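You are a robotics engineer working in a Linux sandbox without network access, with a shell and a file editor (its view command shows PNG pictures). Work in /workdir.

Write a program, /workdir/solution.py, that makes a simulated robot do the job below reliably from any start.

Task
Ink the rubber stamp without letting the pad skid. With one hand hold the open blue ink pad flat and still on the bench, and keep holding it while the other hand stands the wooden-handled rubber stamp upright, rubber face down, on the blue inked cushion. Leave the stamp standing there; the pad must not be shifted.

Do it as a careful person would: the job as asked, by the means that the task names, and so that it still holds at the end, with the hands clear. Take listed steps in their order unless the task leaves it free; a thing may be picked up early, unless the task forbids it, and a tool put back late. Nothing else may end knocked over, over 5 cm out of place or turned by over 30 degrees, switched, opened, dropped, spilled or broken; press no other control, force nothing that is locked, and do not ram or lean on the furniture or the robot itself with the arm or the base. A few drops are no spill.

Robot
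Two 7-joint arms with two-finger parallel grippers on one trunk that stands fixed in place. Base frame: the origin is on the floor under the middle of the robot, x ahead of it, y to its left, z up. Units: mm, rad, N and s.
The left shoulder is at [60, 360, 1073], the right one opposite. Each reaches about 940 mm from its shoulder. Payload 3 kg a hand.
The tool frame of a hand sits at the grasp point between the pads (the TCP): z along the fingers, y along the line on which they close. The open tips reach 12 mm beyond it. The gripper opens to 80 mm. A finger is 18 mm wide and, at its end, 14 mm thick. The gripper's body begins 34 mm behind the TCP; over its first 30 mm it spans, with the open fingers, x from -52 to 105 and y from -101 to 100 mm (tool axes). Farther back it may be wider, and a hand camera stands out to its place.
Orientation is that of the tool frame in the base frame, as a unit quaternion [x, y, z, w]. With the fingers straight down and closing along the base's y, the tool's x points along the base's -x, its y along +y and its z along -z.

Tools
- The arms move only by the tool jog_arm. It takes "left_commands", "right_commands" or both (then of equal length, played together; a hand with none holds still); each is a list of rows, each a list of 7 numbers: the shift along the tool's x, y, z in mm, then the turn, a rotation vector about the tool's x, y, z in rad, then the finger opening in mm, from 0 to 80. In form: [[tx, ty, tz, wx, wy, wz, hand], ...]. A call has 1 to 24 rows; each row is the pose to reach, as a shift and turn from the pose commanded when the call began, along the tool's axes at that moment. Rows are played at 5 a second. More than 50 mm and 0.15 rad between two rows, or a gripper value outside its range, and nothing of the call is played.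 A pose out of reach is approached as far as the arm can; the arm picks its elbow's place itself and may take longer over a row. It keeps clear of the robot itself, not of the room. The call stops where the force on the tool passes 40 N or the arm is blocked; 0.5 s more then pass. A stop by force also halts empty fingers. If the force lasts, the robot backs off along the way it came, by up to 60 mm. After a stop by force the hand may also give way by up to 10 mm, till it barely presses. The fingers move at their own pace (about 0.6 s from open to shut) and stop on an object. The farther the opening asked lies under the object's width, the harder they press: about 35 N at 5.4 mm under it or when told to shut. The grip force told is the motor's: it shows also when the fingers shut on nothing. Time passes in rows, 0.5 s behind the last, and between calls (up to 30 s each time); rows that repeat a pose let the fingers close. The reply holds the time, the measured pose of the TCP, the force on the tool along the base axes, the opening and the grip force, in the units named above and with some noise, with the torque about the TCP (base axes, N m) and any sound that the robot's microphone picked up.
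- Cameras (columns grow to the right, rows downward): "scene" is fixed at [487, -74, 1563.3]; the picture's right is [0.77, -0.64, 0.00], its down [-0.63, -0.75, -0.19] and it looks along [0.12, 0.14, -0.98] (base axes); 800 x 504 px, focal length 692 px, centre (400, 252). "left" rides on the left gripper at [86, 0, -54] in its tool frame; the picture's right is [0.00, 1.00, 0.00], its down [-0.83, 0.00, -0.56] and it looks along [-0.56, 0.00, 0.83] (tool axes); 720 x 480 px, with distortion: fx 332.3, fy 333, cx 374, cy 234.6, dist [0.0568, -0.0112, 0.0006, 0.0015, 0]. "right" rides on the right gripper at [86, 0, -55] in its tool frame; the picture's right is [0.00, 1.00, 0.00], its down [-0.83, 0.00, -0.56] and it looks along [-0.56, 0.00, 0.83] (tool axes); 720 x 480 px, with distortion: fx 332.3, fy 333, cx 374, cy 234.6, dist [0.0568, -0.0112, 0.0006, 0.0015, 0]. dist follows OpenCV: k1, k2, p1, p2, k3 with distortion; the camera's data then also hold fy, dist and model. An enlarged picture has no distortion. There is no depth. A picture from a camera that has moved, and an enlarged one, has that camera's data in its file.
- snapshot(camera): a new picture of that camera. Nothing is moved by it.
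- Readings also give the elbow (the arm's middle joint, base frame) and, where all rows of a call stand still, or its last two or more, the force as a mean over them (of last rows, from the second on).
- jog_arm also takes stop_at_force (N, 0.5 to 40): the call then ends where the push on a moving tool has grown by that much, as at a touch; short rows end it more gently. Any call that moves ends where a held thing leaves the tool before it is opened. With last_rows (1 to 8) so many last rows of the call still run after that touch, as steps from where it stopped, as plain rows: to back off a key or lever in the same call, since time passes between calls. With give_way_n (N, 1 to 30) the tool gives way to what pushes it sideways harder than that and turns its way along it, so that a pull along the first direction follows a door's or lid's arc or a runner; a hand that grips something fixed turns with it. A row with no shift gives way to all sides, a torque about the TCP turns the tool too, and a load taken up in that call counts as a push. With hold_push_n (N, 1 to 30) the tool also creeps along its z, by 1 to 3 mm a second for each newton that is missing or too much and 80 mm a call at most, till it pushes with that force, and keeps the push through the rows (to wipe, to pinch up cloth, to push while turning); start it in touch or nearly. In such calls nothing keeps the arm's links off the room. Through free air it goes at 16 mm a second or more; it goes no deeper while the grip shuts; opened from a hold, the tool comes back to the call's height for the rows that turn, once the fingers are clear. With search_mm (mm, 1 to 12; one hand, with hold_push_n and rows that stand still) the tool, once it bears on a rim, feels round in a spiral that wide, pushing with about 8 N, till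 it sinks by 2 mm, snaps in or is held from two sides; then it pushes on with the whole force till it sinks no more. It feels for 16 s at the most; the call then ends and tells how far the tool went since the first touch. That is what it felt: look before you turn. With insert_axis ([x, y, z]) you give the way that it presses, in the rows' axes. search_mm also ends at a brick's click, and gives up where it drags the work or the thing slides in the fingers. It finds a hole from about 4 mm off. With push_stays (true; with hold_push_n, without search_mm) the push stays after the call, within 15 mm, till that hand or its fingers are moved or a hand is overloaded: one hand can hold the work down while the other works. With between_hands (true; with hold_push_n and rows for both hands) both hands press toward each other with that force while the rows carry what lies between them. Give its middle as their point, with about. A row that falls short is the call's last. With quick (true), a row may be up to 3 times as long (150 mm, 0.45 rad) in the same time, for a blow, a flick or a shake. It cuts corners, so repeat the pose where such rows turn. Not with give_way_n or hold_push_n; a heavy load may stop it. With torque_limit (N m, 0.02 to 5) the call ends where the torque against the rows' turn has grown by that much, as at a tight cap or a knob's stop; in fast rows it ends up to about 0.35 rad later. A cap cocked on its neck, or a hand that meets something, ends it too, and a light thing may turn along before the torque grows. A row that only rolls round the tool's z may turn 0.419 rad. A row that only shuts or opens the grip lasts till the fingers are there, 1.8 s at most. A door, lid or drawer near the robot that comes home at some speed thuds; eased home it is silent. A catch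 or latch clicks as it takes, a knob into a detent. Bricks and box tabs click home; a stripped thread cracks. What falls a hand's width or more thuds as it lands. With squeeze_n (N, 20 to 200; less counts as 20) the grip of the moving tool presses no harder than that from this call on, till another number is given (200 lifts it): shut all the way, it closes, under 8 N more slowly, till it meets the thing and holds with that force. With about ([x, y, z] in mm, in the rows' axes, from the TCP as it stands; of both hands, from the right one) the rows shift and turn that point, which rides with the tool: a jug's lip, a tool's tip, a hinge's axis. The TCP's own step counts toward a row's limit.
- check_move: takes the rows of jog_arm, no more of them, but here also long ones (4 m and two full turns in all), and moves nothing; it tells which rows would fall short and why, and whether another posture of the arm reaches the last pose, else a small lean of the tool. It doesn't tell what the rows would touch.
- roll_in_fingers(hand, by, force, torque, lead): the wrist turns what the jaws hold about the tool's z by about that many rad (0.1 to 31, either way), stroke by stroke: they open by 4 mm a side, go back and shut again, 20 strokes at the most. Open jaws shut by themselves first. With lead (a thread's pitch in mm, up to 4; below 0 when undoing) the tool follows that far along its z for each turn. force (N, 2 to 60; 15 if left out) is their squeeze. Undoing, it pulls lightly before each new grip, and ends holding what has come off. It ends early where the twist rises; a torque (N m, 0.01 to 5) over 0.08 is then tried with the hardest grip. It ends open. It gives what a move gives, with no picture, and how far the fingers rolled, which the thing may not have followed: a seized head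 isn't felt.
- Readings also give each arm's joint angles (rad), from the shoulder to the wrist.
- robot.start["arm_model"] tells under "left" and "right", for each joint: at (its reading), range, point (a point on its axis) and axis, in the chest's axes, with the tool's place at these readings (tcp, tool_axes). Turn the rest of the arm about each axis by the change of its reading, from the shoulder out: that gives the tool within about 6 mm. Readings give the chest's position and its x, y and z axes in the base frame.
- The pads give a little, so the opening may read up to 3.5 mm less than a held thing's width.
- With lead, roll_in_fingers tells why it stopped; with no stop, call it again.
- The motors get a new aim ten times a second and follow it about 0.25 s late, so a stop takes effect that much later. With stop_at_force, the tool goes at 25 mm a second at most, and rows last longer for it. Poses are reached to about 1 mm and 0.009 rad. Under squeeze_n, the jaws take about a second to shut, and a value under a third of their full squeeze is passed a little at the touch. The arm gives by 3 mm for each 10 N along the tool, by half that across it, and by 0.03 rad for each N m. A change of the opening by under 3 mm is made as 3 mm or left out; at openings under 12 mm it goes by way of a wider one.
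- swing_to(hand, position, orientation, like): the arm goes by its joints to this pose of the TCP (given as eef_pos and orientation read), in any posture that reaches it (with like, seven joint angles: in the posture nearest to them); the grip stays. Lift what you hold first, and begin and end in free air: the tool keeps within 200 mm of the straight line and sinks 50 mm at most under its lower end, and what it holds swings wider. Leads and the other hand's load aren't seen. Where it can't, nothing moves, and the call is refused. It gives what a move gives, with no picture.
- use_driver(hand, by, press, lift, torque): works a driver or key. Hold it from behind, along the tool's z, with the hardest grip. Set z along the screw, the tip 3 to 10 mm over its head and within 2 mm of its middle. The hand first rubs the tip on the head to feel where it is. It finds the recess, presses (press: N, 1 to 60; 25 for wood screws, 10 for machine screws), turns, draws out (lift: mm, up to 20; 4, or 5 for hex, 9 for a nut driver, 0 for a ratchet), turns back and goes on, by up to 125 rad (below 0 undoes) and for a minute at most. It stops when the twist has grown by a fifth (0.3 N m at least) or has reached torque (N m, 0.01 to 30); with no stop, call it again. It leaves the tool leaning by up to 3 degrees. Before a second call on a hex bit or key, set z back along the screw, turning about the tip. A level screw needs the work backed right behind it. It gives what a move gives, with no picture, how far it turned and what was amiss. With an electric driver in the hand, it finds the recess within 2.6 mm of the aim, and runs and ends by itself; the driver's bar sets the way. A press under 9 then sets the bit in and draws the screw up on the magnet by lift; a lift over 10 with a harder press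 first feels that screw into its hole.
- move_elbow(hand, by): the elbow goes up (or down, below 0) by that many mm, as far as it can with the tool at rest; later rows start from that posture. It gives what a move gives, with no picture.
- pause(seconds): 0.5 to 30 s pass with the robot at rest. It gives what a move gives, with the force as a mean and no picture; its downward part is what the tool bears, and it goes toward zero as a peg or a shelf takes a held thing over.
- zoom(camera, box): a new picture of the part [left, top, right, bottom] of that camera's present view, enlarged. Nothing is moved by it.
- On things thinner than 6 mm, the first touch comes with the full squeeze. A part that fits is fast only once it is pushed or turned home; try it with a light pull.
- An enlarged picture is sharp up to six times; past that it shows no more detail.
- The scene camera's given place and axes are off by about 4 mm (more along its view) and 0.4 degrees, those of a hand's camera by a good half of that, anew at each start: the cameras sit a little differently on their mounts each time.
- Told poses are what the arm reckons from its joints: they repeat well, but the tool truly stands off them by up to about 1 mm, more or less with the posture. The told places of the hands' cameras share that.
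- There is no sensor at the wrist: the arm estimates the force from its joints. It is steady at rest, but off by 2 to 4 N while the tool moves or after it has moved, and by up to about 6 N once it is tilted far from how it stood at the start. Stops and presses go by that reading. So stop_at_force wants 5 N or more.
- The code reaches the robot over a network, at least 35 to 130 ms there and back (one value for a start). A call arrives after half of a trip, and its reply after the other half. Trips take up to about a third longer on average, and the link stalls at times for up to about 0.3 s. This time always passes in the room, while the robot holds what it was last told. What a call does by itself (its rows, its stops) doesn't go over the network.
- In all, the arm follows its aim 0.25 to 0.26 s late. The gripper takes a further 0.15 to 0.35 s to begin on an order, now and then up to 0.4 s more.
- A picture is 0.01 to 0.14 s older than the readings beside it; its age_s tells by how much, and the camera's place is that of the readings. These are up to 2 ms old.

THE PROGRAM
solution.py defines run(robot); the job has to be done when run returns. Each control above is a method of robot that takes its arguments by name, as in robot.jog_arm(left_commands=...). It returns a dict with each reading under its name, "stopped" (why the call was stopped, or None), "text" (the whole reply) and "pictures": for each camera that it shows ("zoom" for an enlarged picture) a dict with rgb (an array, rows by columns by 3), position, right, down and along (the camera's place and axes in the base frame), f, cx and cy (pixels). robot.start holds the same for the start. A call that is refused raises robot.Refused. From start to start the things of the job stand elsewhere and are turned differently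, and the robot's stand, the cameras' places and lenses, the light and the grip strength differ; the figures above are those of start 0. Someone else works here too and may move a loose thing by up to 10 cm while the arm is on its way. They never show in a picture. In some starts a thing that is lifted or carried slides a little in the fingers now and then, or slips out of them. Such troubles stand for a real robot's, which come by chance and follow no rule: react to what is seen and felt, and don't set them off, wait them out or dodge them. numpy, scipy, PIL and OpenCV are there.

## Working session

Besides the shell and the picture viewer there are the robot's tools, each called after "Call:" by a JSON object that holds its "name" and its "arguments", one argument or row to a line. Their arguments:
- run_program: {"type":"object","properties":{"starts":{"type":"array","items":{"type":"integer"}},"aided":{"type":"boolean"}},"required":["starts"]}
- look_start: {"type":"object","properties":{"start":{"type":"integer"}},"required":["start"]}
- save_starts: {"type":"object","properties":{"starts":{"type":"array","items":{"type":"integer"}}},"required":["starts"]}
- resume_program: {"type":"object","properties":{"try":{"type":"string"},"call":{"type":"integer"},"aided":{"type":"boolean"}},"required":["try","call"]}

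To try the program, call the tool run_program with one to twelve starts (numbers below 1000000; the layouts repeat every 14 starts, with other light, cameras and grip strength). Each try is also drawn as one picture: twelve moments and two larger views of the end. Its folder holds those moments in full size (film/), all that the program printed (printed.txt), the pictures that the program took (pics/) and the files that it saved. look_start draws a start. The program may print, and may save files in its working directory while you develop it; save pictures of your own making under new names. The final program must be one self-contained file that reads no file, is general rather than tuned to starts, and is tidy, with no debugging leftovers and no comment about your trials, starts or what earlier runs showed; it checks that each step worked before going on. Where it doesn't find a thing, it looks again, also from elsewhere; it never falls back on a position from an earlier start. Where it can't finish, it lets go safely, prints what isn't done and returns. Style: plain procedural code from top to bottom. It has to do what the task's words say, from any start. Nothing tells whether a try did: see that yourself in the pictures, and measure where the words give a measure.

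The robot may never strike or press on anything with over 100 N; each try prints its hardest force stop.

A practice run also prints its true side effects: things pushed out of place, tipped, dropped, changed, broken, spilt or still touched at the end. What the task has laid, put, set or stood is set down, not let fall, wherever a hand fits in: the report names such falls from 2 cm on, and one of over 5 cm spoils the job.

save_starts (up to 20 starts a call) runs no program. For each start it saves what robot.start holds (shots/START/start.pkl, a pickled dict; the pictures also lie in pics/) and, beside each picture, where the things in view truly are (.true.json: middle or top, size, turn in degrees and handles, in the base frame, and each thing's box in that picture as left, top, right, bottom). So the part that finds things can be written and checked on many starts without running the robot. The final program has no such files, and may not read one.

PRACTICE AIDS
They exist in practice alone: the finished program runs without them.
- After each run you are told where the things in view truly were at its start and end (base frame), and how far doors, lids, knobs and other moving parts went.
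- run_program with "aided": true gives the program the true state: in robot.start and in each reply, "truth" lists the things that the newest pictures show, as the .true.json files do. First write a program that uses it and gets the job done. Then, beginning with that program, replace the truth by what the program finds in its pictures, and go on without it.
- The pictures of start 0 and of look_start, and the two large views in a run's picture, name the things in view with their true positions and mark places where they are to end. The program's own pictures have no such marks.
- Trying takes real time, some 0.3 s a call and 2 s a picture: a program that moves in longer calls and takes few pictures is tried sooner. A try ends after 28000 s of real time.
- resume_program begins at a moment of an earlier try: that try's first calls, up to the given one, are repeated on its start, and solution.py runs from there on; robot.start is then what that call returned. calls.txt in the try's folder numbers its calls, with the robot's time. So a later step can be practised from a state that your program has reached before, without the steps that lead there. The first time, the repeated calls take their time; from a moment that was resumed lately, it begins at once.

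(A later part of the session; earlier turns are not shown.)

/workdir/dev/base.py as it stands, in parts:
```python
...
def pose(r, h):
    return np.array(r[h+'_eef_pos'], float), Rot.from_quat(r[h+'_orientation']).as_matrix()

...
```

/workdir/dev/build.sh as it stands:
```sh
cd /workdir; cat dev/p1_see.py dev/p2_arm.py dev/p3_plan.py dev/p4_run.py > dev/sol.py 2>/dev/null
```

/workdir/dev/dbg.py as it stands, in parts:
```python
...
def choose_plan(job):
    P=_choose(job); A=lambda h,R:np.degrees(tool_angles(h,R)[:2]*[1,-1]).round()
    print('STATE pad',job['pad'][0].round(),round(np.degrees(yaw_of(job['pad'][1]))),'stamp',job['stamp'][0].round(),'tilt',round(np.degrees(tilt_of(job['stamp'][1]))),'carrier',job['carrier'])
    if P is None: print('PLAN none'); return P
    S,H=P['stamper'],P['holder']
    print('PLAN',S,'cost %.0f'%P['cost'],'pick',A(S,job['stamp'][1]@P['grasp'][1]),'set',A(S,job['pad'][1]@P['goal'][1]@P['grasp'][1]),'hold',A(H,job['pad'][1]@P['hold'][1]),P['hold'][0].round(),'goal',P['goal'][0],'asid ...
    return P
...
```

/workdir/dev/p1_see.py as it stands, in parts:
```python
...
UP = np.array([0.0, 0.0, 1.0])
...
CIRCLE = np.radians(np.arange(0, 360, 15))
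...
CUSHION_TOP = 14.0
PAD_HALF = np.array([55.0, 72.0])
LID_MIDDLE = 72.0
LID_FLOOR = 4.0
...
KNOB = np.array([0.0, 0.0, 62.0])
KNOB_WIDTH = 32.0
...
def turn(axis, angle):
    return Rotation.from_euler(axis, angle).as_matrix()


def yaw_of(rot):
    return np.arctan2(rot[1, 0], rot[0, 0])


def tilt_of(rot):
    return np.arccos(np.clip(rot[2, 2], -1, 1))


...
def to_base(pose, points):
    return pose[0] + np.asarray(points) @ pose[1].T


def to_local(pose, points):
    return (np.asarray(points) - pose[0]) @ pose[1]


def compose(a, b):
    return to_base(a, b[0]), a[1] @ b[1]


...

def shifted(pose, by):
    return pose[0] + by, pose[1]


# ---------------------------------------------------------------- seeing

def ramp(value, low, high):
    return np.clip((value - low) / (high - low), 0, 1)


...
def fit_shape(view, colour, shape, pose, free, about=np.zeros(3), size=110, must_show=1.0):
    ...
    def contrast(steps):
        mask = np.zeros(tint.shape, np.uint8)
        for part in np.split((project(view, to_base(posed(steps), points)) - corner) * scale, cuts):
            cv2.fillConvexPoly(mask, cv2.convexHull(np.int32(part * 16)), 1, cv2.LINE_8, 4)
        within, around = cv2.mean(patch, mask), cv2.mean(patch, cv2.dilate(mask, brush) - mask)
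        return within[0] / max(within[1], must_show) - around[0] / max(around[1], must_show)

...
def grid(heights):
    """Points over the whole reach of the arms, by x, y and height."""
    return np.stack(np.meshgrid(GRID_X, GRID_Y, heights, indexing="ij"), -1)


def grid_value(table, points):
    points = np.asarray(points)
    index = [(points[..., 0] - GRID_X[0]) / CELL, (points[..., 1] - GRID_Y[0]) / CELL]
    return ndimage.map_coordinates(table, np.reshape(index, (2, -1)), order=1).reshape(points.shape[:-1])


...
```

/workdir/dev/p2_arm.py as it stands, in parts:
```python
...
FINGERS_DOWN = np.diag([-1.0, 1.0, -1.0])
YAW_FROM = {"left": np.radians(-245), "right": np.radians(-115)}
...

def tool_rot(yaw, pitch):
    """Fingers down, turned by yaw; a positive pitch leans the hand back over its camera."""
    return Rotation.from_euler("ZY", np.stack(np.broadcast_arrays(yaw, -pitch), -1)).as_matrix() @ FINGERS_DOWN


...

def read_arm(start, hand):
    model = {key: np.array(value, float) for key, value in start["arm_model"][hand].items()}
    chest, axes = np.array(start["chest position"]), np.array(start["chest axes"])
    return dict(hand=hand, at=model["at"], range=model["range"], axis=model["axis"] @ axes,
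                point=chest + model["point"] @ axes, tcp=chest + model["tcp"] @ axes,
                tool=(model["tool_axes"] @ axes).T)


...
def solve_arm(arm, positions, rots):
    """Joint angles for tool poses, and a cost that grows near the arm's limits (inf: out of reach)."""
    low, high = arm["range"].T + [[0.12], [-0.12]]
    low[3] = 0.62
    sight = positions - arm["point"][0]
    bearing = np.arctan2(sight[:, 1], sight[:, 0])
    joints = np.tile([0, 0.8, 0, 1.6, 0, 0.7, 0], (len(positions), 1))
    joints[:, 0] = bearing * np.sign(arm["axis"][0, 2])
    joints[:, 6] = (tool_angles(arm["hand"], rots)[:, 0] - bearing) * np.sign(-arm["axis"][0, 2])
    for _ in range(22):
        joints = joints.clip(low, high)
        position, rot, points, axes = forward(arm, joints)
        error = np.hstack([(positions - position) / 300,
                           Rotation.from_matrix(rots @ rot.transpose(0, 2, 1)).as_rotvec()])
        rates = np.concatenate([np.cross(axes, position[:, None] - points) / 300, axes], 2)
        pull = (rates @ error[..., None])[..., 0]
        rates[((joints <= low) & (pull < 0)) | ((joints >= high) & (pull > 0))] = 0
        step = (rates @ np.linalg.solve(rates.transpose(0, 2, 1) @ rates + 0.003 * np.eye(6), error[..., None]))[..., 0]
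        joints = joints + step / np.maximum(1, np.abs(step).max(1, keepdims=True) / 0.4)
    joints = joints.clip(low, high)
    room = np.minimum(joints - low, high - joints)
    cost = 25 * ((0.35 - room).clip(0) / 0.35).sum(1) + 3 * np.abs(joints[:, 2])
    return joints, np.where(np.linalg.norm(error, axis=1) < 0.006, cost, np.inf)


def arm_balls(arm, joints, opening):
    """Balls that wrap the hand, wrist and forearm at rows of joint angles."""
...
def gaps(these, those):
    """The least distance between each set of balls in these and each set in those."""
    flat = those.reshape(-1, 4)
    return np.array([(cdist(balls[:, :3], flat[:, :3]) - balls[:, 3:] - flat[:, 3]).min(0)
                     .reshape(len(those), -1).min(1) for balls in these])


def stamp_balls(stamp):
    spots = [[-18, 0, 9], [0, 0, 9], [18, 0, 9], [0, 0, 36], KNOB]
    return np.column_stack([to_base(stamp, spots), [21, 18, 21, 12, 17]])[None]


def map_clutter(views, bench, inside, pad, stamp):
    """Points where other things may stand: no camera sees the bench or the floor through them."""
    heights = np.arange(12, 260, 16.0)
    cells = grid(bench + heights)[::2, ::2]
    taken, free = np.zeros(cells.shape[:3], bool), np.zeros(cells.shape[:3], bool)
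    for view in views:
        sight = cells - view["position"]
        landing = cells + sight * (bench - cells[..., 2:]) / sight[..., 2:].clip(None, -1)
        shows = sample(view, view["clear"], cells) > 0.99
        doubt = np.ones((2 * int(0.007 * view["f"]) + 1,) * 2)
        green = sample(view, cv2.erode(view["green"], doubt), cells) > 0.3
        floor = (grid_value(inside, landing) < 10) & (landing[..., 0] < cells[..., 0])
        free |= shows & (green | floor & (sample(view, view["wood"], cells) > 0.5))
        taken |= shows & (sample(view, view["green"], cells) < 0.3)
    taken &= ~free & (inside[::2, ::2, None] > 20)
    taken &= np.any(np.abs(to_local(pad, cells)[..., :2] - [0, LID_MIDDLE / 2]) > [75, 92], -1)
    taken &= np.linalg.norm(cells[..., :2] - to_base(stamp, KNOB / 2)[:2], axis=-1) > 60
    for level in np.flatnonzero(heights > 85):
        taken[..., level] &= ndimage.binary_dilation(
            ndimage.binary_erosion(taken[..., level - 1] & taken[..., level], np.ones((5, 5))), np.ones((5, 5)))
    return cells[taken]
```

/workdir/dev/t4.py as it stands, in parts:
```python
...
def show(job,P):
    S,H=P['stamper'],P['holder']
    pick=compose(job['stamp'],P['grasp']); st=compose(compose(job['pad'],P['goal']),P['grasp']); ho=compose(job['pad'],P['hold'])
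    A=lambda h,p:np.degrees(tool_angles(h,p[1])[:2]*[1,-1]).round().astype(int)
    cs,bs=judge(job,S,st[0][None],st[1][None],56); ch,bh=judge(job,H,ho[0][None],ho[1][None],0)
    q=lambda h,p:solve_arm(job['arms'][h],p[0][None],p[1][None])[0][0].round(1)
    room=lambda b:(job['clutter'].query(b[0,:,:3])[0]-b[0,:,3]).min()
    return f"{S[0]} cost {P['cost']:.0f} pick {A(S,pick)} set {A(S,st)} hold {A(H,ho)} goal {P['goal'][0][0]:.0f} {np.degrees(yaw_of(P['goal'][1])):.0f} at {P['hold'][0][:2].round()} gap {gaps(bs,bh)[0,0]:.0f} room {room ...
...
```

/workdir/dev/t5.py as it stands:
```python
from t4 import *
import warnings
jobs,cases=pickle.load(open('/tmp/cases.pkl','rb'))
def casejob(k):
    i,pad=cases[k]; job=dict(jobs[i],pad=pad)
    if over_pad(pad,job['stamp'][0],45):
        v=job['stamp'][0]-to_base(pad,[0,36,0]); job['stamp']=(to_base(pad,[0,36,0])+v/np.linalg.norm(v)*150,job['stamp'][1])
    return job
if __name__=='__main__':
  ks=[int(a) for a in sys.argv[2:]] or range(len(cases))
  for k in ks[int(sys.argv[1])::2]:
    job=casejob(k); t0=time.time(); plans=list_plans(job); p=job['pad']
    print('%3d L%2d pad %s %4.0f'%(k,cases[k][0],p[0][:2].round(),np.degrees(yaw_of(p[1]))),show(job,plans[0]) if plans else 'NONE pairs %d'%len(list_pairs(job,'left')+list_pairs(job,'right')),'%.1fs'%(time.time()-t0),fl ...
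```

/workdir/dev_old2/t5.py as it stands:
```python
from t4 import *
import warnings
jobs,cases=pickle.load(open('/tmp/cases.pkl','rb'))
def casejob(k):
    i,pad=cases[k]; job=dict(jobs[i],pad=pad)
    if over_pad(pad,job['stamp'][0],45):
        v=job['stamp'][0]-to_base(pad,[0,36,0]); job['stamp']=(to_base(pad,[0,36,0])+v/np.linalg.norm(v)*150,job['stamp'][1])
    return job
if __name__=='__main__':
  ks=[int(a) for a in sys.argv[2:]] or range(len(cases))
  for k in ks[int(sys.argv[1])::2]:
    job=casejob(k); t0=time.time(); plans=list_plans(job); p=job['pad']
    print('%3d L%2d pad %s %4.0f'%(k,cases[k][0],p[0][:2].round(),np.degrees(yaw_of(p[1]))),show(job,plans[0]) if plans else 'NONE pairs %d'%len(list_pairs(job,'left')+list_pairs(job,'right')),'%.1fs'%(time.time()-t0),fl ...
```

```bash
cd /workdir; python3 - <<'EOF'
import re
p='dev/p2_arm.py'; s=open(p).read()
a=s.index('def tool_rot'); b=s.index('def read_arm')
s=s[:a]+'''def tool_rot(yaw, lean=0.0, roll=0.0):
    """Fingers down, turned by yaw; a positive lean tips the hand back over its camera, a roll tips it sideways."""
    return Rotation.from_euler("ZYX", np.stack(np.broadcast_arrays(yaw, -lean, roll), -1)).as_matrix() @ FINGERS_DOWN


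def tool_angles(hand, rot):
    """Yaw, lean and roll of a tool; the yaw is counted within the span that this wrist can turn."""
    rot = rot @ FINGERS_DOWN
    yaw = YAW_FROM[hand] + (yaw_of(rot) - YAW_FROM[hand]) % (2 * np.pi)
    return np.array([yaw, np.arcsin(rot[..., 2, 0].clip(-1, 1)), np.arctan2(rot[..., 2, 1], rot[..., 2, 2])])


def between(hand, start, end, shares):
    """Poses on the straight way from start to end, turning the way round that the wrist can."""
    first, last = tool_angles(hand, start[1]), tool_angles(hand, end[1])
    return start[0] + np.outer(shares, end[0] - start[0]), tool_rot(*(first + np.outer(shares, last - first)).T)


'''+s[b:]
s=s.replace('tool_angles(arm["hand"], rots)[:, 0]','tool_angles(arm["hand"], rots)[0]')
s=s.rstrip('\n')+'\n'
open(p,'w').write(s)

p='dev/p1_see.py'; s=open(p).read()
s=s.replace('return np.arctan2(rot[1, 0], rot[0, 0])','return np.arctan2(rot[..., 1, 0], rot[..., 0, 0])')
s=s.replace('''            cv2.fillConvexPoly(mask, cv2.convexHull(np.int32(part * 16)), 1, cv2.LINE_8, 4)''','''            inset = 0.5 * np.sign(part - part.mean(0))
            cv2.fillConvexPoly(mask, cv2.convexHull(np.int32((part - inset) * 16)), 1, cv2.LINE_8, 4)''')
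s=s.replace('''def shifted(pose, by):
    return pose[0] + by, pose[1]
''','''def shifted(pose, by):
    return pose[0] + by, pose[1]


def combinations(*choices):
    """Every way to take one of each of the choices, as one array for each."""
    picks = np.indices([len(choice) for choice in choices]).reshape(len(choices), -1)
    return [np.asarray(choice)[pick] for choice, pick in zip(choices, picks)]
''')
open(p,'w').write(s)
EOF
cat > dev/p3_plan.py <<'EOF'


# ---------------------------------------------------------------- planning

CARRY_HEIGHT = 30.0
TRAVEL_HEIGHT = 125.0
RELEASE_OPENING = 56.0
MAX_COST = 420.0
PARK = {"left": (np.array([430.0, 450.0, 1050.0]), FINGERS_DOWN),
        "right": (np.array([430.0, -450.0, 1050.0]), FINGERS_DOWN)}
HAND_CORNERS = np.array([[x, y * side, z] for side in (-1, 1) for x, y, z in
                         [(20, 101, -34), (-20, 101, -34), (-52, 21, -44), (100, 14, -48), (114, 14, -67)]], float)

# All grasps of the knob that are considered, as poses of the tool in the stamp's frame.
GRASP_YAWS, GRASP_LEANS, GRASP_ROLLS = combinations(
    CIRCLE, np.radians([-80, -68, -45, -35, -22, -10, 0, 10, 20, 30, 38, 45, 50]), np.radians([-20, 0, 20]))
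GRASP_ROTS = tool_rot(GRASP_YAWS, GRASP_LEANS, GRASP_ROLLS)
GRASP_PLACES = KNOB - 4 * UP - 3 * GRASP_ROTS[:, :, 2]

# Where the pad can be held down (x, y, z, cost): on its open lid or, if need be, on an end of its tray.
HOLD_SPOTS = ([(x, LID_MIDDLE + y, LID_FLOOR, 0.1 * np.hypot(x, y)) for x in (-34, 0, 34) for y in (-13, 0, 15)]
              + [(x, y, CUSHION_TOP + 1, 70) for x in (-43, 43) for y in (-20, 0, 20)])


def other(hand):
    return HANDS[hand == "left"]


def tool_pose(job, hand):
    return np.array(job["now"][hand + "_eef_pos"]), Rotation.from_quat(job["now"][hand + "_orientation"]).as_matrix()


def over_pad(pad, points, margin):
    return np.all(np.abs(to_local(pad, points)[..., :2] - [0, LID_MIDDLE / 2]) < PAD_HALF + margin, -1)


def judge(job, hand, positions, rots, opening):
    """The cost of each tool pose (reach, limits, other things, the bench) and the arm's balls there."""
    joints, cost = solve_arm(job["arms"][hand], positions, rots)
    balls = arm_balls(job["arms"][hand], joints, opening)
    room = (job["clutter"].query(balls[..., :3], distance_upper_bound=110)[0] - balls[..., 3]).min(1)
    corners = positions[:, None] + HAND_CORNERS @ rots.transpose(0, 2, 1)
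    lows = np.hstack([corners[..., 2] - 10 * over_pad(job["pad"], corners, 5),
                      np.where(balls[..., 3] > 45, balls[..., 2] - balls[..., 3] - 10, np.inf)])
    tips = positions[:, 2] + 12 * rots[:, 2, 2] - (opening / 2 + 7) * np.abs(rots[:, 2, 1])
    clearance = np.minimum(lows.min(1), tips + 12) - job["bench"]
    cost += (25 - room).clip(0) + 4 * (5 - room).clip(0) + 5 * (15 - clearance).clip(0)
    return np.where(clearance < 8, np.inf, cost), balls


def judge_way(job, hand, poses, opening):
    legs = [between(hand, a, b, np.linspace(0, 1, 7)) for a, b in zip(poses, poses[1:])]
    cost, balls = judge(job, hand, *map(np.concatenate, zip(*legs)), opening)
    return cost.max(), balls


def gap_cost(gap):
    return (35 - gap).clip(0) + 4 * (18 - gap).clip(0) + 200 * (5 - gap).clip(0)


def trail_cost(job, places):
    """The cost of carrying the stamp to places on the bench, by the length and by what stands near the way."""
    start = job["stamp"][0]
    room = job["clutter"].query(np.linspace(start + CARRY_HEIGHT * UP, places, 12))[0].min(0)
    return 2 * (45 - room).clip(0) + 0.04 * np.linalg.norm(places - start, axis=-1)


def cheapest(options):
    return sorted((option for option in options if option["cost"] < MAX_COST), key=lambda option: option["cost"])


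def approach(pick):
    return [shifted(pick, TRAVEL_HEIGHT * UP), shifted(pick, 30 * UP - 35 * pick[1][:, 2])]


def lifted(stamp, grasp):
    """The tool's pose with the stamp lifted; a lying stamp goes higher, so that its block can swing down."""
    return shifted(compose(stamp, grasp), CARRY_HEIGHT * (1 + 0.6 * np.sin(tilt_of(stamp[1]))) * UP)


def leaving(pose, aside):
    """The way of the open hand off the knob, and then out from beside the other hand."""
    backed = shifted(pose, -42 * pose[1][:, 2])
    return [backed, shifted(backed, 0.3 * aside + 25 * UP), shifted(backed, aside + 70 * UP)]


def judge_picks(job, hand):
    """The cost of each grasp of the stamp where it is; of a stamp in the hand, only its present grasp counts."""
    if job["carrier"]:
        likeness = np.sum(GRASP_ROTS * job["grasp"][1], (1, 2))
        return np.where((likeness == likeness.max()) & (hand == job["carrier"]), 0, np.inf)
    rots = job["stamp"][1] @ GRASP_ROTS
    cost = judge(job, hand, to_base(job["stamp"], GRASP_PLACES), rots, 80)[0]
    cost[np.abs(rots[:, 2, 1]) > 0.36] = np.inf
    return cost + 2 * np.abs(tool_angles(hand, rots)[0])


def judge_fetch(job, hand, grasp):
    """The cost of the hand's way to the stamp, with the other hand parked."""
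    if job["carrier"]:
        return 0.0
    pick = compose(job["stamp"], grasp)
    cost, balls = judge_way(job, hand, [tool_pose(job, hand), *approach(pick), pick], 80)
    return 0.5 * cost + gap_cost(gaps(job["parked"][other(hand)], balls).min() - 10)


def list_grasps(job, hand, pick_costs):
    """Ways to take the stamp by its knob and stand it on the cushion, the cheapest first."""
    pad, options = job["pad"], []
    pick_yaws, set_yaws = (tool_angles(hand, pose[1] @ GRASP_ROTS)[0] for pose in (job["stamp"], pad))
    for along in (-10, 0, 10):
        middle = np.array([along, 0, CUSHION_TOP])
        set_costs, balls = judge(job, hand, to_base(pad, middle + GRASP_PLACES), pad[1] @ GRASP_ROTS, RELEASE_OPENING)
        set_costs += 25 * GRASP_LEANS ** 2 + 200 * GRASP_ROLLS ** 2 + 0.8 * abs(along)
        for i in np.flatnonzero(set_costs < MAX_COST):
            twists = GRASP_YAWS[i] - GRASP_YAWS
            askew = np.abs(np.sin(twists))
            costs = pick_costs + 4 * np.abs(pick_yaws - set_yaws[i]) + 70 * askew
            costs[(askew > 0.3) | (GRASP_LEANS != GRASP_LEANS[i]) | (GRASP_ROLLS != GRASP_ROLLS[i])] = np.inf
            k = costs.argmin()
            options.append(dict(cost=costs[k] + set_costs[i], grasp=(GRASP_PLACES[k], GRASP_ROTS[k]),
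                                goal=(middle, turn("z", twists[k])), balls=balls[i]))
    return cheapest(options)


def list_holds(job, hand):
    """Ways to press the shut fingertips on the pad, the cheapest first."""
    pad = job["pad"]
    spots, yaws, leans, rolls = combinations(
        HOLD_SPOTS, CIRCLE, np.radians([-45, -40, -30, -15, 2, 15, 24, 28]), np.radians([-12, 0, 12]))
    rots = tool_rot(yaws, leans, rolls)
    places = spots[:, :3] + np.outer(np.abs(rots[:, 2, :2]) @ [7, 12], UP) - 12 * rots[:, :, 2]
    costs, balls = judge(job, hand, to_base(pad, places), pad[1] @ rots, 0)
    costs += spots[:, 3] + 25 * leans ** 2 + 300 * rolls ** 2 + 2 * np.abs(tool_angles(hand, pad[1] @ rots)[0])
    costs += 8 * (8 - grid_value(job["inside"], to_base(pad, spots[:, :3]))).clip(0)
    return cheapest(dict(cost=costs[i], hold=(places[i], rots[i]), balls=balls[i]) for i in range(len(costs)))


def pair_costs(job, grasps, holds):
    """The cost of each grasp with each hold, by the room that the holding hand leaves to the stamp and its hand."""
    hold_balls = np.array([hold["balls"] for hold in holds])
    stamps = np.vstack([stamp_balls(compose(job["pad"], grasp["goal"])) for grasp in grasps])
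    room = np.minimum(gaps([grasp["balls"] for grasp in grasps], hold_balls), gaps(stamps, hold_balls) + 6)
    return gap_cost(room) + np.add.outer([grasp["cost"] for grasp in grasps], [hold["cost"] for hold in holds])


def list_pairs(job, stamper, pick_costs):
    """Grasps and holds that fit side by side at the pad: the best of a sample, bettered by turns."""
    grasps = list_grasps(job, stamper, pick_costs)[:1200]
    holds = list_holds(job, other(stamper)) if grasps else []
    if not holds:
        return []
    some_grasps, some_holds = grasps[::1 + len(grasps) // 150], holds[::1 + len(holds) // 350]
    seeds, pairs = [some_grasps[i] for i in np.argsort(pair_costs(job, some_grasps, some_holds).min(1))[:8]], {}
    for _ in range(2):
        partners = np.unique(pair_costs(job, seeds, holds).argmin(1))
        costs = pair_costs(job, grasps, [holds[j] for j in partners])
        for column, j in enumerate(partners):
            for i in np.argsort(costs[:, column])[:3]:
                pairs[i, j] = dict(grasps[i], cost=costs[i, column], hold=holds[j]["hold"],
                                   stamper=stamper, holder=other(stamper))
        seeds = [grasps[i] for i in np.unique(costs.argmin(0))]
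    return list(pairs.values())


def add_ways(job, plan):
    """Choose where the stamp waits beside the pad while the other hand comes, and add the cost of all ways."""
    stamper, holder, pad = plan["stamper"], plan["holder"], job["pad"]
    hold, goal = compose(pad, plan["hold"]), compose(pad, plan["goal"])
    start, down = lifted(job["stamp"], plan["grasp"]), compose(goal, plan["grasp"])
    over = shifted(down, (CARRY_HEIGHT - CUSHION_TOP) * UP)
    come_cost, come = judge_way(job, holder, [PARK[holder], shifted(hold, TRAVEL_HEIGHT * UP), hold], 0)
    common = plan["cost"] + 0.5 * come_cost + judge_fetch(job, stamper, plan["grasp"])
    best = dict(plan, cost=np.inf)
    for angle, distance in zip(*combinations(CIRCLE[::2], (120, 170))):
        aside = distance * np.array([np.cos(angle), np.sin(angle), 0])
        foot = goal[0] + aside
        if over_pad(pad, foot, 45) or grid_value(job["inside"], foot) < 40 or common > MAX_COST:
            continue
        carry_cost, carry = judge_way(job, stamper, [start, shifted(over, aside), over], KNOB_WIDTH)
        leave_cost, leave = judge_way(job, stamper, [down, *leaving(down, aside), PARK[stamper]], RELEASE_OPENING)
        passing = min(gaps(come[-1:], carry[7:]).min(), gaps(come[-1:], leave).min(),
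                      gaps(stamp_balls((np.linspace(foot, goal[0], 7)[:, None], goal[1])), come[-1:]).min() + 6)
        cost = (common + 0.5 * max(carry_cost, leave_cost) + trail_cost(job, foot) + 0.04 * distance
                + gap_cost(min(gaps(carry[7:8], come).min(), gaps(job["parked"][holder], carry).min()) - 10)
                + 0.5 * gap_cost(passing))
        if cost < best["cost"]:
            best = dict(plan, cost=cost, aside=aside)
    return best


def list_plans(job):
    plans = []
    for pair in cheapest(pair for hand in HANDS for pair in list_pairs(job, hand, judge_picks(job, hand)))[:25]:
        if len(plans) >= 5 and pair["cost"] + 15 > min(plan["cost"] for plan in plans):
            break
        plans.append(add_ways(job, pair))
    return cheapest(plans)


def list_restands(job, wanted):
    """Ways to stand the stamp on a bare part of the bench, such that the wanted pair's grasp can be taken there."""
    spots = grid([job["bench"]])[::6, ::6, 0][job["bare"][::6, ::6] > 48]
    spots, turns = combinations(spots[~over_pad(job["pad"], spots, 70)], turn("z", CIRCLE[:, None]))
    if not len(spots):
        return []

    def judge_spots(hand, grasp):
        return judge(job, hand, spots + turns @ grasp[0], turns @ grasp[1], 80)[0]

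    spot_costs = trail_cost(job, spots) + 0.04 * np.linalg.norm(spots - job["pad"][0], axis=1)
    if wanted:
        spot_costs += judge_spots(wanted["stamper"], wanted["grasp"]).clip(0, 150)
    spots, turns, spot_costs = (values[np.argsort(spot_costs)[:500]] for values in (spots, turns, spot_costs))
    options = []
    for hand in HANDS:
        pick_costs = judge_picks(job, hand) + 25 * GRASP_LEANS ** 2 + 200 * GRASP_ROLLS ** 2
        for k in [k for k in np.argsort(pick_costs)[:10] if pick_costs[k] < MAX_COST]:
            grasp = GRASP_PLACES[k], GRASP_ROTS[k]
            start = lifted(job["stamp"], grasp)
            costs = spot_costs + judge_spots(hand, grasp)
            costs += 4 * np.abs(tool_angles(hand, turns @ grasp[1])[0] - tool_angles(hand, start[1])[0])
            goal = spots[costs.argmin()], turns[costs.argmin()]
            carry_cost, carry = judge_way(job, hand, [start, lifted(goal, grasp)], KNOB_WIDTH)
            cost = pick_costs[k] + costs.min() + 0.5 * carry_cost + judge_fetch(job, hand, grasp)
            cost += gap_cost(gaps(job["parked"][other(hand)], carry).min() - 10)
            options.append(dict(cost=cost, stamper=hand, grasp=grasp, goal=goal))
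    return cheapest(options)
EOF
python3 - <<'EOF'
p='/workdir/dev/p2_arm.py'; s=open(p).read()
a=s.index('def stamp_balls'); b=s.index('def map_clutter')
s=s[:a]+'''def stamp_balls(stamp):
    """Balls that wrap the stamp: one set for each of its places."""
    centres = to_base(stamp, [[-18, 0, 9], [0, 0, 9], [18, 0, 9], [0, 0, 36], KNOB]).reshape(-1, 5, 3)
    return np.dstack([centres, np.tile([21, 18, 21, 12, 17], (len(centres), 1))])


'''+s[b:]
open(p,'w').write(s)
p='/workdir/dev/t4.py'; s=open(p).read()
s=s.replace("tool_angles(h,p[1])[:2]*[1,-1]","tool_angles(h,p[1])")
open(p,'w').write(s)
p='/workdir/dev/dbg.py'; s=open(p).read()
s=s.replace("tool_angles(h,R)[:2]*[1,-1]","tool_angles(h,R)")
open(p,'w').write(s)
p='/workdir/dev/t5.py'; s=open(p).read()
s=s.replace("'NONE pairs %d'%len(list_pairs(job,'left')+list_pairs(job,'right'))","'NONE'")
s=s.replace("'%.1fs'%(time.time()-t0),flush=True)","'%.1fs'%(time.time()-t0),(lambda w:'ideal %s %.0f'%(w[0]['stamper'],w[0]['cost']) if w else 'no ideal')(cheapest(q for h in HANDS for q in list_pairs(job,h,np.zeros(len(GRASP_ROTS))))) if not plans or plans[0]['cost']>130 else '',flush=True)")
open(p,'w').write(s)
EOF
sh dev/build.sh; cd dev; export OMP_NUM_THREADS=1 OPENBLAS_NUM_THREADS=1; (python3 t4.py 0 7 > /tmp/a.txt 2>&1 & python3 t4.py 7 14 > /tmp/b.txt 2>&1; wait); cat /tmp/a.txt /tmp/b.txt
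```

```text
0 5 r cost 36 pick [-11  20   0] set [131  20   0] hold [-64  24   0] goal 0 180 at [-1. 92.] gap 38 room 133 156 aside [120.   0.] q4 1.3 1.7 2.1 14.7s
1 5 l cost 41 pick [-146   20    0] set [-122   20    0] hold [43 24  0] goal 0 0 at [-37.  75.] gap 29 room 99 144 aside [  0. 120.] q4 1.3 1.0 1.8 12.9s
2 5 l cost 78 pick [-44  30   0] set [-59  30   0] hold [106  24 -12] goal -10 0 at [39. 58.] gap 29 room 31 47 aside [-104.   60.] q4 1.9 1.4 1.0 10.0s
3 5 r cost 47 pick [-11  20   0] set [56 20  0] hold [-94  24   0] goal 0 0 at [-38.  89.] gap 33 room 90 61 aside [  60. -104.] q4 1.6 2.0 1.0 9.6s
4 10 r cost 44 pick [110  30   0] set [97 30  0] hold [-68  24   0] goal 0 180 at [-3. 90.] gap 35 room 53 28 aside [120.   0.] q4 1.2 1.7 1.4 11.6s
5 6 l cost 64 pick [-22  30   0] set [-66  30   0] hold [54 24  0] goal 10 0 at [-36.  91.] gap 23 room 29 78 aside [  0. 120.] q4 1.8 1.0 1.7 7.3s
6 7 l cost 93 pick [  3   0 -20] set [-20   0 -20] hold [10 24  0] goal 0 0 at [-35.  92.] gap 24 room 45 8 aside [ 60. 104.] q4 1.0 1.1 2.1 7.3s
7 5 l cost 39 pick [-58  30   0] set [-47  30   0] hold [88 24  0] goal 0 0 at [37. 90.] gap 44 room 27 91 aside [  0. 170.] q4 2.1 1.9 1.3 12.3s
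8 8 r cost 89 pick [10 38  0] set [81 38  0] hold [-54  24   0] goal -10 -180 at [-1. 92.] gap 38 room 51 50 aside [-104.  -60.] q4 0.9 0.8 1.0 8.0s
9 5 l cost 32 pick [-90  20   0] set [-103   20    0] hold [32 24  0] goal 0 0 at [-35.  92.] gap 35 room 85 58 aside [-60. 104.] q4 1.9 1.0 1.8 9.5s
10 11 r cost 77 pick [65 38  0] set [42 38  0] hold [-108   24    0] goal 10 0 at [-39.  60.] gap 28 room 106 18 aside [-104.  -60.] q4 1.4 1.4 1.3 10.8s
11 9 l cost 45 pick [-3 20  0] set [-121   20    0] hold [29 15  0] goal 0 0 at [-35.  90.] gap 33 room 95 27 aside [  0. 120.] q4 1.9 1.0 2.2 8.3s
12 15 r cost 87 pick [ 3 30  0] set [86 30  0] hold [-64  24   0] goal -10 0 at [38. 89.] gap 28 room 48 46 aside [ -60. -104.] q4 1.4 0.9 1.3 14.6s
13 14 r cost 36 pick [86 20  0] set [109  20   0] hold [-41  15   0] goal 0 0 at [33. 90.] gap 36 room 74 161 aside [  60. -104.] q4 1.0 1.3 1.6 13.7s
```

```bash
cd /workdir/dev; export OMP_NUM_THREADS=1 OPENBLAS_NUM_THREADS=1; K=$(sort -n /tmp/base.txt | grep -E "NONE|cost (1[2-9][0-9]|[2-9][0-9][0-9])" | awk '{print $1}' | tr '\n' ' '); echo $K > /tmp/hard.txt; (python3 t5.py 0 $K > /tmp/a.txt 2>&1 & python3 t5.py 1 $K > /tmp/b.txt 2>&1; wait); sort -n /tmp/a.txt /tmp/b.txt
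```

```text
 20 L 2 pad [788.  10.]  -94 r cost 193 pick [151  20 -20] set [131  20 -20] hold [-64  28   0] goal 10 0 at [-48. -23.] gap 22 room 36 12 aside [-104.  -60.] q4 1.2 1.1 1.4 14.8s ideal left 138
 22 L 2 pad [813. -46.]  -91 l cost 188 pick [-59  38   0] set [-76  38   0] hold [74 28  0] goal -10 0 at [ 48. -21.] gap 15 room 26 41 aside [  0. 120.] q4 1.9 0.9 1.3 12.5s ideal left 143
 23 L 2 pad [817.   2.]  -93 l cost 188 pick [-104   20   20] set [-123   20   20] hold [57 28  0] goal -10 0 at [ 48. -23.] gap 18 room 14 40 aside [-104.   60.] q4 1.8 0.9 1.3 16.1s ideal left 139
 25 L 2 pad [ 808. -115.]  -80 r cost 170 pick [106  20   0] set [100  20   0] hold [-50  28   0] goal 10 0 at [-48. -23.] gap 16 room 62 25 aside [-147.  -85.] q4 1.1 1.0 1.0 8.3s ideal right 118
 27 L 2 pad [813. -47.]  -96 l cost 195 pick [-59  38   0] set [-81  38   0] hold [ 84  28 -12] goal -10 0 at [40. 57.] gap 20 room 22 29 aside [-104.   60.] q4 1.9 0.8 0.7 10.9s ideal left 135
 28 L 2 pad [807. -29.]  -81 l cost 160 pick [-74  30   0] set [-81  30   0] hold [69 28  0] goal -10 0 at [ 48. -23.] gap 21 room 28 42 aside [  0. 120.] q4 1.7 0.9 1.3 9.3s ideal left 125
 33 L 3 pad [ 765. -154.]  -55 r cost 141 pick [-11  20   0] set [65 20  0] hold [-70  28  12] goal 10 0 at [-40.  58.] gap 20 room 21 47 aside [-104.  -60.] q4 1.6 1.6 0.8 13.0s ideal right 82
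 37 L 3 pad [ 682. -201.]  -74 l cost 123 pick [-71  30 -20] set [-14  30 -20] hold [136  24   0] goal -10 0 at [ 4. 89.] gap 29 room 82 16 aside [  0. 170.] q4 1.6 1.3 0.9 13.4s 
 38 L 3 pad [ 740. -145.]  -70 l cost 134 pick [-86  30 -20] set [-25  30 -20] hold [125  24 -12] goal -10 0 at [39. 58.] gap 23 room 105 31 aside [-85. 147.] q4 1.4 1.2 1.0 16.5s ideal left 60
 55 L 5 pad [ 857. -121.]  117 NONE 1.1s ideal right 125
 57 L 5 pad [890. -12.]  115 l cost 384 pick [ 8 45  0] set [-35  45   0] hold [205 -40 -12] goal 10 0 at [-36.  95.] gap 11 room -4 82 aside [-60. 104.] q4 1.9 0.6 1.3 10.1s ideal left 238
 58 L 5 pad [ 813. -128.]  117 l cost 171 pick [-22  45   0] set [-63  45   0] hold [57 24  0] goal 10 0 at [-36.  91.] gap 26 room 55 13 aside [  0. 120.] q4 1.9 0.7 1.7 6.4s ideal right 47
 59 L 5 pad [856. -42.]  119 l cost 127 pick [-37  30  20] set [-76  30  20] hold [104  24   0] goal 10 0 at [-39.  88.] gap 28 room 25 47 aside [-60. 104.] q4 1.9 0.8 0.9 7.5s 
 61 L 6 pad [767. -48.]   76 l cost 87 pick [-102   20   20] set [-134   20   20] hold [46 24  0] goal 0 0 at [-38.  89.] gap 30 room 43 10 aside [  0. 120.] q4 1.3 1.0 1.9 6.7s 
 62 L 6 pad [801. -80.]   90 l cost 157 pick [ 93 -35 -20] set [ 75 -35 -20] hold [60 24  0] goal 10 0 at [-38.  61.] gap 19 room 31 6 aside [  0. 120.] q4 1.4 0.9 1.6 9.4s ideal right 33
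 63 L 6 pad [762. -22.]   73 l cost 72 pick [-102   20   20] set [-137   20   20] hold [43 24  0] goal 0 0 at [-38.  89.] gap 30 room 42 20 aside [  0. 120.] q4 1.3 1.1 1.8 6.1s 
 66 L 6 pad [ 761. -108.]   71 l cost 149 pick [-87  20  20] set [-124   20   20] hold [-79 -40  12] goal 10 0 at [-42.  70.] gap 19 room 25 7 aside [  0. 120.] q4 1.4 0.9 1.8 6.7s ideal right 18
 67 L 6 pad [ 737. -108.]   73 l cost 164 pick [ 93 -22 -20] set [ 58 -22 -20] hold [-77 -40  12] goal 10 0 at [-42.  57.] gap 16 room 48 11 aside [ 60. 104.] q4 1.4 1.2 1.9 14.0s ideal right 15
 68 L 6 pad [800. -81.]   80 l cost 145 pick [ 18  20 -20] set [-10  20 -20] hold [35 24  0] goal 10 0 at [-37.  90.] gap 16 room 30 4 aside [  0. 120.] q4 1.4 0.9 1.8 9.1s ideal right 28
 81 L 8 pad [924. -60.]   31 NONE 1.1s no ideal
 82 L 8 pad [913. -25.]   23 NONE 1.1s no ideal
 84 L 8 pad [928. -74.]   24 NONE 1.1s no ideal
 85 L 8 pad [889. -30.]   12 r cost 167 pick [-5 50  0] set [57 50  0] hold [-78  24  12] goal -10 -180 at [-36.  92.] gap 26 room 67 24 aside [-104.  -60.] q4 0.9 0.8 1.0 9.4s ideal right 96
 86 L 8 pad [905.  25.]    6 NONE 2.6s no ideal
 88 L 8 pad [889. -36.]    8 r cost 161 pick [-5 45  0] set [53 45  0] hold [-67  24  12] goal -10 -180 at [-38.  91.] gap 18 room 72 30 aside [-104.  -60.] q4 0.8 0.8 1.0 5.9s ideal right 94
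 89 L 8 pad [845.  30.]   30 r cost 124 pick [-5 45  0] set [60 45  0] hold [-90  24   0] goal -10 165 at [ 2. 91.] gap 26 room 90 50 aside [-120.    0.] q4 0.8 1.0 1.1 8.3s 
101 L10 pad [713. 241.]  -92 l cost 143 pick [-100   20    0] set [-122   20    0] hold [58 28  0] goal -10 0 at [ 48. -23.] gap 19 room 48 70 aside [-60. 104.] q4 2.2 1.6 1.0 10.4s ideal left 114
104 L10 pad [780. 141.]  -79 r cost 141 pick [65 45  0] set [56 45  0] hold [-94  24  12] goal 10 0 at [-39.  58.] gap 24 room 22 4 aside [-104.  -60.] q4 1.5 1.0 1.2 7.7s ideal right 93
105 L10 pad [718. 250.]  -96 l cost 146 pick [-100   20    0] set [-126   20    0] hold [54 28  0] goal -10 0 at [ 48. -23.] gap 19 room 40 75 aside [-60. 104.] q4 2.2 1.5 1.0 8.3s ideal left 116
108 L10 pad [723. 119.] -100 r cost 91 pick [95 30  0] set [65 30  0] hold [ 95 -40   0] goal 10 0 at [-41.  70.] gap 20 room 81 18 aside [-120.    0.] q4 1.2 1.3 1.2 12.5s 
120 L12 pad [ 907. -129.]   78 r cost 270 pick [  3  30 -20] set [ 78  30 -20] hold [-207  -45    0] goal -10 0 at [36. 95.] gap 14 room 56 43 aside [  -0. -120.] q4 1.0 0.8 0.7 11.1s ideal right 159
126 L12 pad [ 900. -132.]   98 r cost 345 pick [-27 -35  20] set [-97 -35  20] hold [-187  -45   12] goal -10 -165 at [39. 94.] gap 10 room 62 57 aside [  -0. -120.] q4 1.0 0.9 0.7 8.2s ideal right 196
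127 L12 pad [882. -41.]   85 r cost 223 pick [  3  45 -20] set [ 85  45 -20] hold [-110   28   12] goal -10 0 at [40. 88.] gap 18 room 78 22 aside [  -0. -120.] q4 1.1 0.8 0.9 11.1s ideal right 133
128 L12 pad [ 880. -125.]   79 r cost 142 pick [ 18  20 -20] set [ 94  20 -20] hold [-41  28   0] goal -10 0 at [37. 92.] gap 23 room 59 47 aside [  -0. -120.] q4 1.0 1.0 0.8 10.5s ideal right 93
129 L12 pad [888. -65.]   94 r cost 269 pick [93 30 20] set [ 4 30 20] hold [-41  28   0] goal -10 180 at [38. 91.] gap 7 room 79 18 aside [  -0. -120.] q4 0.8 0.8 1.1 10.7s ideal right 149
```

```bash
cd /workdir; cat runs/009_start4/log.txt | cut -c1-260; ls runs/009_start4 runs/009_start4/pics | head -40; sed -n 1,60p runs/009_start11/log.txt | cut -c1-220; cat runs/009_start11/calls.txt | head -20 | cut -c1-200
```

```text
    fit01  blue [ 697.8 -104.3  724.5] yaw 157 tilt 0.0 c 0.94 moved [0.1 0.2 1.3] sight 0.98 err [1.8 0.7 4.5] yaw -0.0
    fit02  blue [ 692.9 -104.1  718.3] yaw 157 tilt 0.0 c 0.94 moved [-0.7  0.9  0.7] sight 0.52 err [-3.1  0.9 -1.7] yaw -0.4
    fit03  blue [ 692.4 -106.4  723.2] yaw 157 tilt 0.0 c 0.94 moved [-0.2  0.1 -0.1] sight 0.73 err [-3.6 -1.4  3.2] yaw -0.4
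[1] check: every row is in reach
STATE pad [ 698. -104.  723.] -23 stamp [643. 146. 723.] tilt 0 carrier None
PLAN right cost 50 pick [120.  30.] set [112.  30.] hold [-113.   24.] [-33.  91.  18.] goal [ 0.  0. 14.] aside [ -60. -104.    0.] bench 723.2
[2] 10.8 l n7 [429.3, 450.4, 1050.5] F[1.0, -1.6, -1.2] w79.9 g0.1    
[3] 16.3 r n24 [652.6, 130.3, 846.5] F[-0.5, 0.7, 0.6] w79.9 g0.0    
    fit04 right wood [643.9 149.2 715.5] yaw 169 tilt 0.0 c 0.88 moved [ 1.   2.9 -7.7] err [-3.1  2.2 -4.5] yaw -1 true tilt 0
[5] 20.0 r n8 [644.4, 147.8, 778.7] F[-0.8, 0.3, 0.2] w79.9 g0.1 {'stop_at_force': 9}   
    fit05 right wood [644.3 147.7 719. ] yaw 168 tilt 0.0 c 0.87 moved [ 0.4 -1.5  3.5] err [-2.7  0.7 -1. ] yaw -2 true tilt 0
[7] 21.0 r n1 [645.4, 146.3, 781.9] F[0.2, 1.2, -0.1] w79.9 g0.2 {'stop_at_force': 9}   
[8] 23.0 r n3 [645.4, 146.2, 781.7] F[0.2, 1.2, 0.3] w29.9 g28.3    
[9] 24.4 r n4 [645.6, 146.2, 812.1] F[0.8, 0.6, -1.4] w29.9 g28.1    
[10] 27.9 r n15 [637.4, -209.3, 813.4] F[0.5, 1.0, -0.7] w29.9 g27.9    
[11] 32.5 l n20 [703.0, -7.2, 862.4] F[0.2, -0.5, -0.5] w79.9 g0.1    
    fit06 scene blue [ 697.4 -104.9  720.1] yaw -23 tilt 0.0 c 0.94 moved [-0.3 -0.6  1.1] sight 0.98 err [1.4 0.1 0.1] yaw -0.1
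[15] 34.2 l n3 [703.3, -8.7, 781.9] F[0.6, -0.4, -0.5] w79.9 g0.0    
    fit07 scene blue [ 697.2 -105.   719.8] yaw -23 tilt 0.0 c 0.94 moved [-0.2 -0.   0.9] sight 0.98 err [ 1.2  0.  -0.2] yaw -0.1
[19] 36.7 l n3 [703.2, -9.0, 780.9] F[0.4, -0.7, -0.5] w0.0 g21.8    
[20] 37.7 l n2 [702.7, -8.9, 758.9] F[0.2, 1.1, 1.4] w0.0 g21.8    
[21] 40.4 l n14 [702.2, -8.5, 739.1] F[1.2, -0.4, 0.9] w0.0 g21.5 {'stop_at_force': 5} stopped in row 11 (left hand): the force on the tool changed by as much as   
[22] 42.6 l n8 [703.2, -9.1, 739.0] F[-0.4, 0.7, 7.8] w0.0 g21.9 {'hold_push_n': 8, 'push_stays': True}   
    fit08 right wood [ 633.1 -208.   749.8] yaw 159 tilt 3.0 c 0.73 moved [-3.9  0.2 -0.4] err [-2.4  0.6 -1.3] yaw 0 true tilt 2
[24] 45.0 r n8 [697.0, -106.1, 811.7] F[-0.4, 0.5, -0.6] w29.9 g28.0   | other F[0.1, 0.7, 7.9] press 8 
    fit09 right blue [ 697.1 -111.3  721.6] yaw -24 tilt 0.0 c 0.93 moved [-0.1 -6.3  2.6] sight 0.61 err [ 0.1 -5.3  1.6] yaw -0.7
    fit10 right wood [ 693.7 -105.9  749.5] yaw 159 tilt 2.1 c 0.94 moved [-2.9 -1.3  0.8] err [-1.1  0.4 -0.6] yaw -0 true tilt 2
[27] 46.3 r n1 [698.8, -113.2, 812.5] F[0.0, 1.4, -0.2] w29.9 g28.0   | other F[0.3, 0.7, 7.6] press 8 
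    fit11 right blue [ 697.2 -111.1  721.1] yaw -24 tilt 0.0 c 0.92 moved [0.1 0.2 2.1] sight 0.61 err [ 0.2 -5.1  1.1] yaw -0.8
[29] 49.3 r n14 [697.4, -112.2, 797.6] F[-0.1, -0.2, 2.2] w29.9 g28.1 {'stop_at_force': 5} stopped in row 11 (right hand): the force on the tool changed by as much as | other F[0.7, 0.4, 7.7] press 8 
[30] 50.9 r n3 [697.3, -112.2, 797.7] F[-0.1, 0.1, 1.5] w55.8 g0.0   | other F[0.5, 0.5, 7.6] press 8 
[31] 53.9 r n12 [645.3, -228.9, 901.5] F[0.5, 1.3, 1.3] w55.8 g0.1   | other F[-0.1, -1.2, 7.5] press 8 
[32] 58.8 r n21 [429.0, -449.0, 1051.0] F[0.8, 0.9, 0.8] w79.9 g0.1   | other F[-0.1, -1.4, 7.7] press 8 
[33] 60.6 l n6 [702.2, -7.8, 859.3] F[0.0, -0.3, -0.5] w0.0 g22.3    
[34] 65.1 l n20 [430.5, 450.4, 1048.0] F[1.1, -2.4, -1.2] w79.9 g0.0    
    fit12 scene blue [ 698.1 -105.2  718.8] yaw -23 tilt 0.0 c 0.86 moved [ 0.9  5.9 -0.2] sight 0.98 err [ 1.1 -0.2 -1.2] yaw -0.1
    fit13 scene wood [ 697.1 -112.9  732.8] yaw 159 tilt 0.0 c 0.86 moved [-1.  -7.7  0. ] err [ 1.1 -0.9 -1.2] yaw -0 true tilt 0
The stamp stands on the cushion.
runs/009_start4:
calls.txt
film
film.png
fit01.jpg
fit02.jpg
fit03.jpg
fit04.jpg
fit05.jpg
fit06.jpg
fit07.jpg
fit08.jpg
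fit09.jpg
fit10.jpg
fit11.jpg
fit12.jpg
fit13.jpg
log.txt
pics
printed.txt
solution.py

runs/009_start4/pics:
000_left.json
000_left.png
000_right.json
000_right.png
000_scene.json
000_scene.png
006_right.json
006_right.png
008_right.json
008_right.png
016_scene.json
016_scene.png
017_left.json
017_left.png
018_right.json
018_right.png
020_scene.json
    fit01  blue [ 679.6 -107.2  732.6] yaw 104 tilt 0.0 c 0.92 moved [0.  0.5 2.2] sight 0.97 err [-1.4  1.8 12.6] yaw -0.3
    fit02  blue [ 683.6 -109.   718.6] yaw 104 tilt 0.0 c 0.95 moved [ 0.3  0.2 -0.4] sight 0.77 err [ 2.6  0.  -1.4] yaw -0.2
[1] check: every row is in reach
STATE pad [ 680. -107.  726.] 104 stamp [738. 350. 726.] tilt 0 carrier None
PLAN left cost 50 pick [-2. 20.] set [-121.   20.] hold [29. 15.] [-34.  89.  17.] goal [ 0.  0. 14.] aside [  0. 120.   0.] bench 725.6
[2] 10.4 r n9 [429.2, -450.0, 1049.6] F[0.2, 1.0, 0.6] w79.9 g0.0    
[3] 12.6 l n8 [724.3, 350.7, 853.3] F[1.0, -2.5, -0.3] w79.9 g0.1    
    fit03 left wood [739.  347.2 716.4] yaw 41 tilt 0.0 c 0.89 moved [ 1.2 -2.3 -9.2] err [ 0.  -0.8 -3.6] yaw -1 true tilt 0
[5] 16.4 l n8 [737.9, 347.0, 779.1] F[-1.0, -0.8, 1.4] w79.9 g0.0 {'stop_at_force': 9}   
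    fit04 left wood [738.6 347.3 718.7] yaw 41 tilt 0.0 c 0.71 moved [-0.4  0.1  2.4] err [-0.4 -0.7 -1.3] yaw -1 true tilt 0
[7] 17.5 l n1 [738.1, 347.0, 781.9] F[-1.0, -0.3, 0.0] w79.9 g0.0 {'stop_at_force': 9}   
[8] 19.5 l n3 [737.9, 347.2, 781.6] F[-1.1, -0.2, 0.2] w29.9 g36.3    
[9] 20.9 l n4 [737.4, 347.4, 811.6] F[0.2, -1.3, -1.3] w29.6 g35.9    
[10] 25.0 l n18 [682.9, 21.5, 813.0] F[2.2, -0.8, -1.4] w0.0 g28.2  stopped in row 18 (left hand): the held thing left the tool; the commanded   
Beginning anew: the stamp isn't between the fingers
[11] 26.8 l n6 [682.9, 21.5, 937.9] F[1.7, -3.4, -2.7] w0.0 g27.3    
[12] 31.6 l n21 [429.2, 449.6, 1049.8] F[1.4, -4.1, -2.8] w79.6 g0.0    
    fit05 scene blue [ 679.9 -109.2  724.4] yaw 104 tilt 0.0 c 0.92 moved [-0.1  1.4  5.7] sight 0.97 err [-1.1 -0.2  4.4] yaw -0.5
    fit06 left blue [687.2 -71.1 724.3] yaw 149 tilt 0.0 c 0.27 moved [-0.1 -2.6  5.6] sight 0.37 err [ 6.2 37.9  4.3] yaw 44.9
    fit07 right blue [ 684.9 -107.1  719.4] yaw 104 tilt 0.0 c 0.93 moved [-0.8 -0.9  0.7] sight 0.61 err [ 3.9  1.9 -0.6] yaw -0.4
STATE pad [ 680. -109.  719.] 104 stamp [700.  69. 735.] tilt 90 carrier None
PLAN none
    fit08 scene blue [ 679.9 -109.2  724. ] yaw 104 tilt 0.0 c 0.92 moved [-0.2  1.4  5.3] sight 0.97 err [-1.1 -0.2  4. ] yaw -0.3
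    fit09 left blue [687.1 -70.8 725. ] yaw 150 tilt 0.0 c 0.27 moved [-0.1 -2.7  6.2] sight 0.37 err [ 6.1 38.2  5. ] yaw 45.6
    fit10 right blue [ 684.6 -107.2  719.6] yaw 103 tilt 0.0 c 0.93 moved [-0.7 -0.8  0.9] sight 0.61 err [ 3.6  1.8 -0.4] yaw -0.7
STATE pad [ 680. -109.  719.] 104 stamp [700.  69. 735.] tilt 90 carrier None
PLAN none
    fit11 scene blue [ 679.9 -108.9  724.9] yaw 104 tilt 0.0 c 0.92 moved [-0.2  1.6  6.2] sight 0.97 err [-1.1  0.1  4.9] yaw -0.4
    fit12 left blue [687.  -70.8 725.1] yaw 149 tilt 0.0 c 0.27 moved [-0.2 -2.6  6.4] sight 0.37 err [ 6.  38.2  5.1] yaw 45.4
    fit13 right blue [ 684.7 -107.2  719.6] yaw 103 tilt 0.0 c 0.93 moved [-0.9 -0.8  0.9] sight 0.61 err [ 3.7  1.8 -0.4] yaw -0.6
STATE pad [ 680. -109.  719.] 104 stamp [700.  69. 735.] tilt 90 carrier None
PLAN none
    fit14 scene blue [ 679.9 -109.1  724.4] yaw 104 tilt 0.0 c 0.92 moved [0.  1.5 5.7] sight 0.97 err [-1.1 -0.1  4.4] yaw -0.4
    fit15 left blue [686.8 -71.  724.6] yaw 150 tilt 0.0 c 0.27 moved [-0.4 -2.8  5.8] sight 0.37 err [ 5.8 38.   4.6] yaw 45.6
    fit16 right blue [ 684.8 -107.2  719.5] yaw 103 tilt 0.0 c 0.93 moved [-0.7 -0.8  0.8] sight 0.61 err [ 3.8  1.8 -0.5] yaw -0.7
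STATE pad [ 680. -109.  719.] 104 stamp [700.  69. 735.] tilt 90 carrier None
PLAN none
    fit17 scene blue [ 680.  -109.2  724.4] yaw 104 tilt 0.0 c 0.92 moved [-0.1  1.3  5.7] sight 0.97 err [-1.  -0.2  4.4] yaw -0.3
    fit18 left blue [687.1 -70.8 724.8] yaw 149 tilt 0.0 c 0.27 moved [-0.  -2.7  6. ] sight 0.37 err [ 6.1 38.2  4.8] yaw 45.4
    fit19 right blue [ 684.8 -107.1  719.4] yaw 103 tilt 0.0 c 0.93 moved [-0.5 -0.7  0.7] sight 0.61 err [ 3.8  1.9 -0.6] yaw -0.6
STATE pad [ 680. -109.  719.] 104 stamp [701.  69. 735.] tilt 90 carrier None
PLAN none
    fit20 scene blue [ 680.  -109.1  724.5] yaw 104 tilt 0.0 c 0.92 moved [-0.1  1.4  5.8] sight 0.97 err [-1.  -0.1  4.5] yaw -0.4
    fit21 left blue [687.  -70.7 725. ] yaw 150 tilt 0.0 c 0.27 moved [-0.2 -2.6  6.3] sight 0.37 err [ 6.  38.3  5. ] yaw 45.6
    fit22 right blue [ 684.6 -107.3  719.6] yaw 103 tilt 0.0 c 0.93 moved [-0.9 -0.8  0.9] sight 0.61 err [ 3.6  1.7 -0.4] yaw -0.6
STATE pad [ 680. -109.  719.] 104 stamp [700.  69. 735.] tilt 90 carrier None
PLAN none
    fit23 scene blue [ 679.9 -109.1  724.8] yaw 104 tilt 0.0 c 0.92 moved [-0.1  1.4  6. ] sight 0.97 err [-1.1 -0.1  4.8] yaw -0.4
    fit24 left blue [687.2 -70.8 725. ] yaw 150 tilt 0.0 c 0.27 moved [-0.  -2.7  6.3] sight 0.37 err [ 6.2 38.2  5. ] yaw 45.6
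    fit25 right blue [ 684.7 -107.1  719.6] yaw 103 tilt 0.0 c 0.93 moved [-0.7 -0.6  0.9] sight 0.61 err [ 3.7  1.9 -0.4] yaw -0.7
STATE pad [ 680. -109.  719.] 104 stamp [700.  69. 735.] tilt 90 carrier None
PLAN none
1 8.0 s check_move
2 10.4 s jog_arm
3 12.6 s jog_arm
4 12.6 s snapshot
5 16.4 s jog_arm
6 16.5 s snapshot
7 17.5 s jog_arm
8 19.5 s jog_arm
9 20.9 s jog_arm
10 25.0 s jog_arm
11 26.8 s jog_arm
12 31.6 s jog_arm
13 31.6 s snapshot
14 31.8 s snapshot
15 31.9 s snapshot
16 34.8 s snapshot
17 35.0 s snapshot
18 35.1 s snapshot
19 37.5 s snapshot
20 37.6 s snapshot
```

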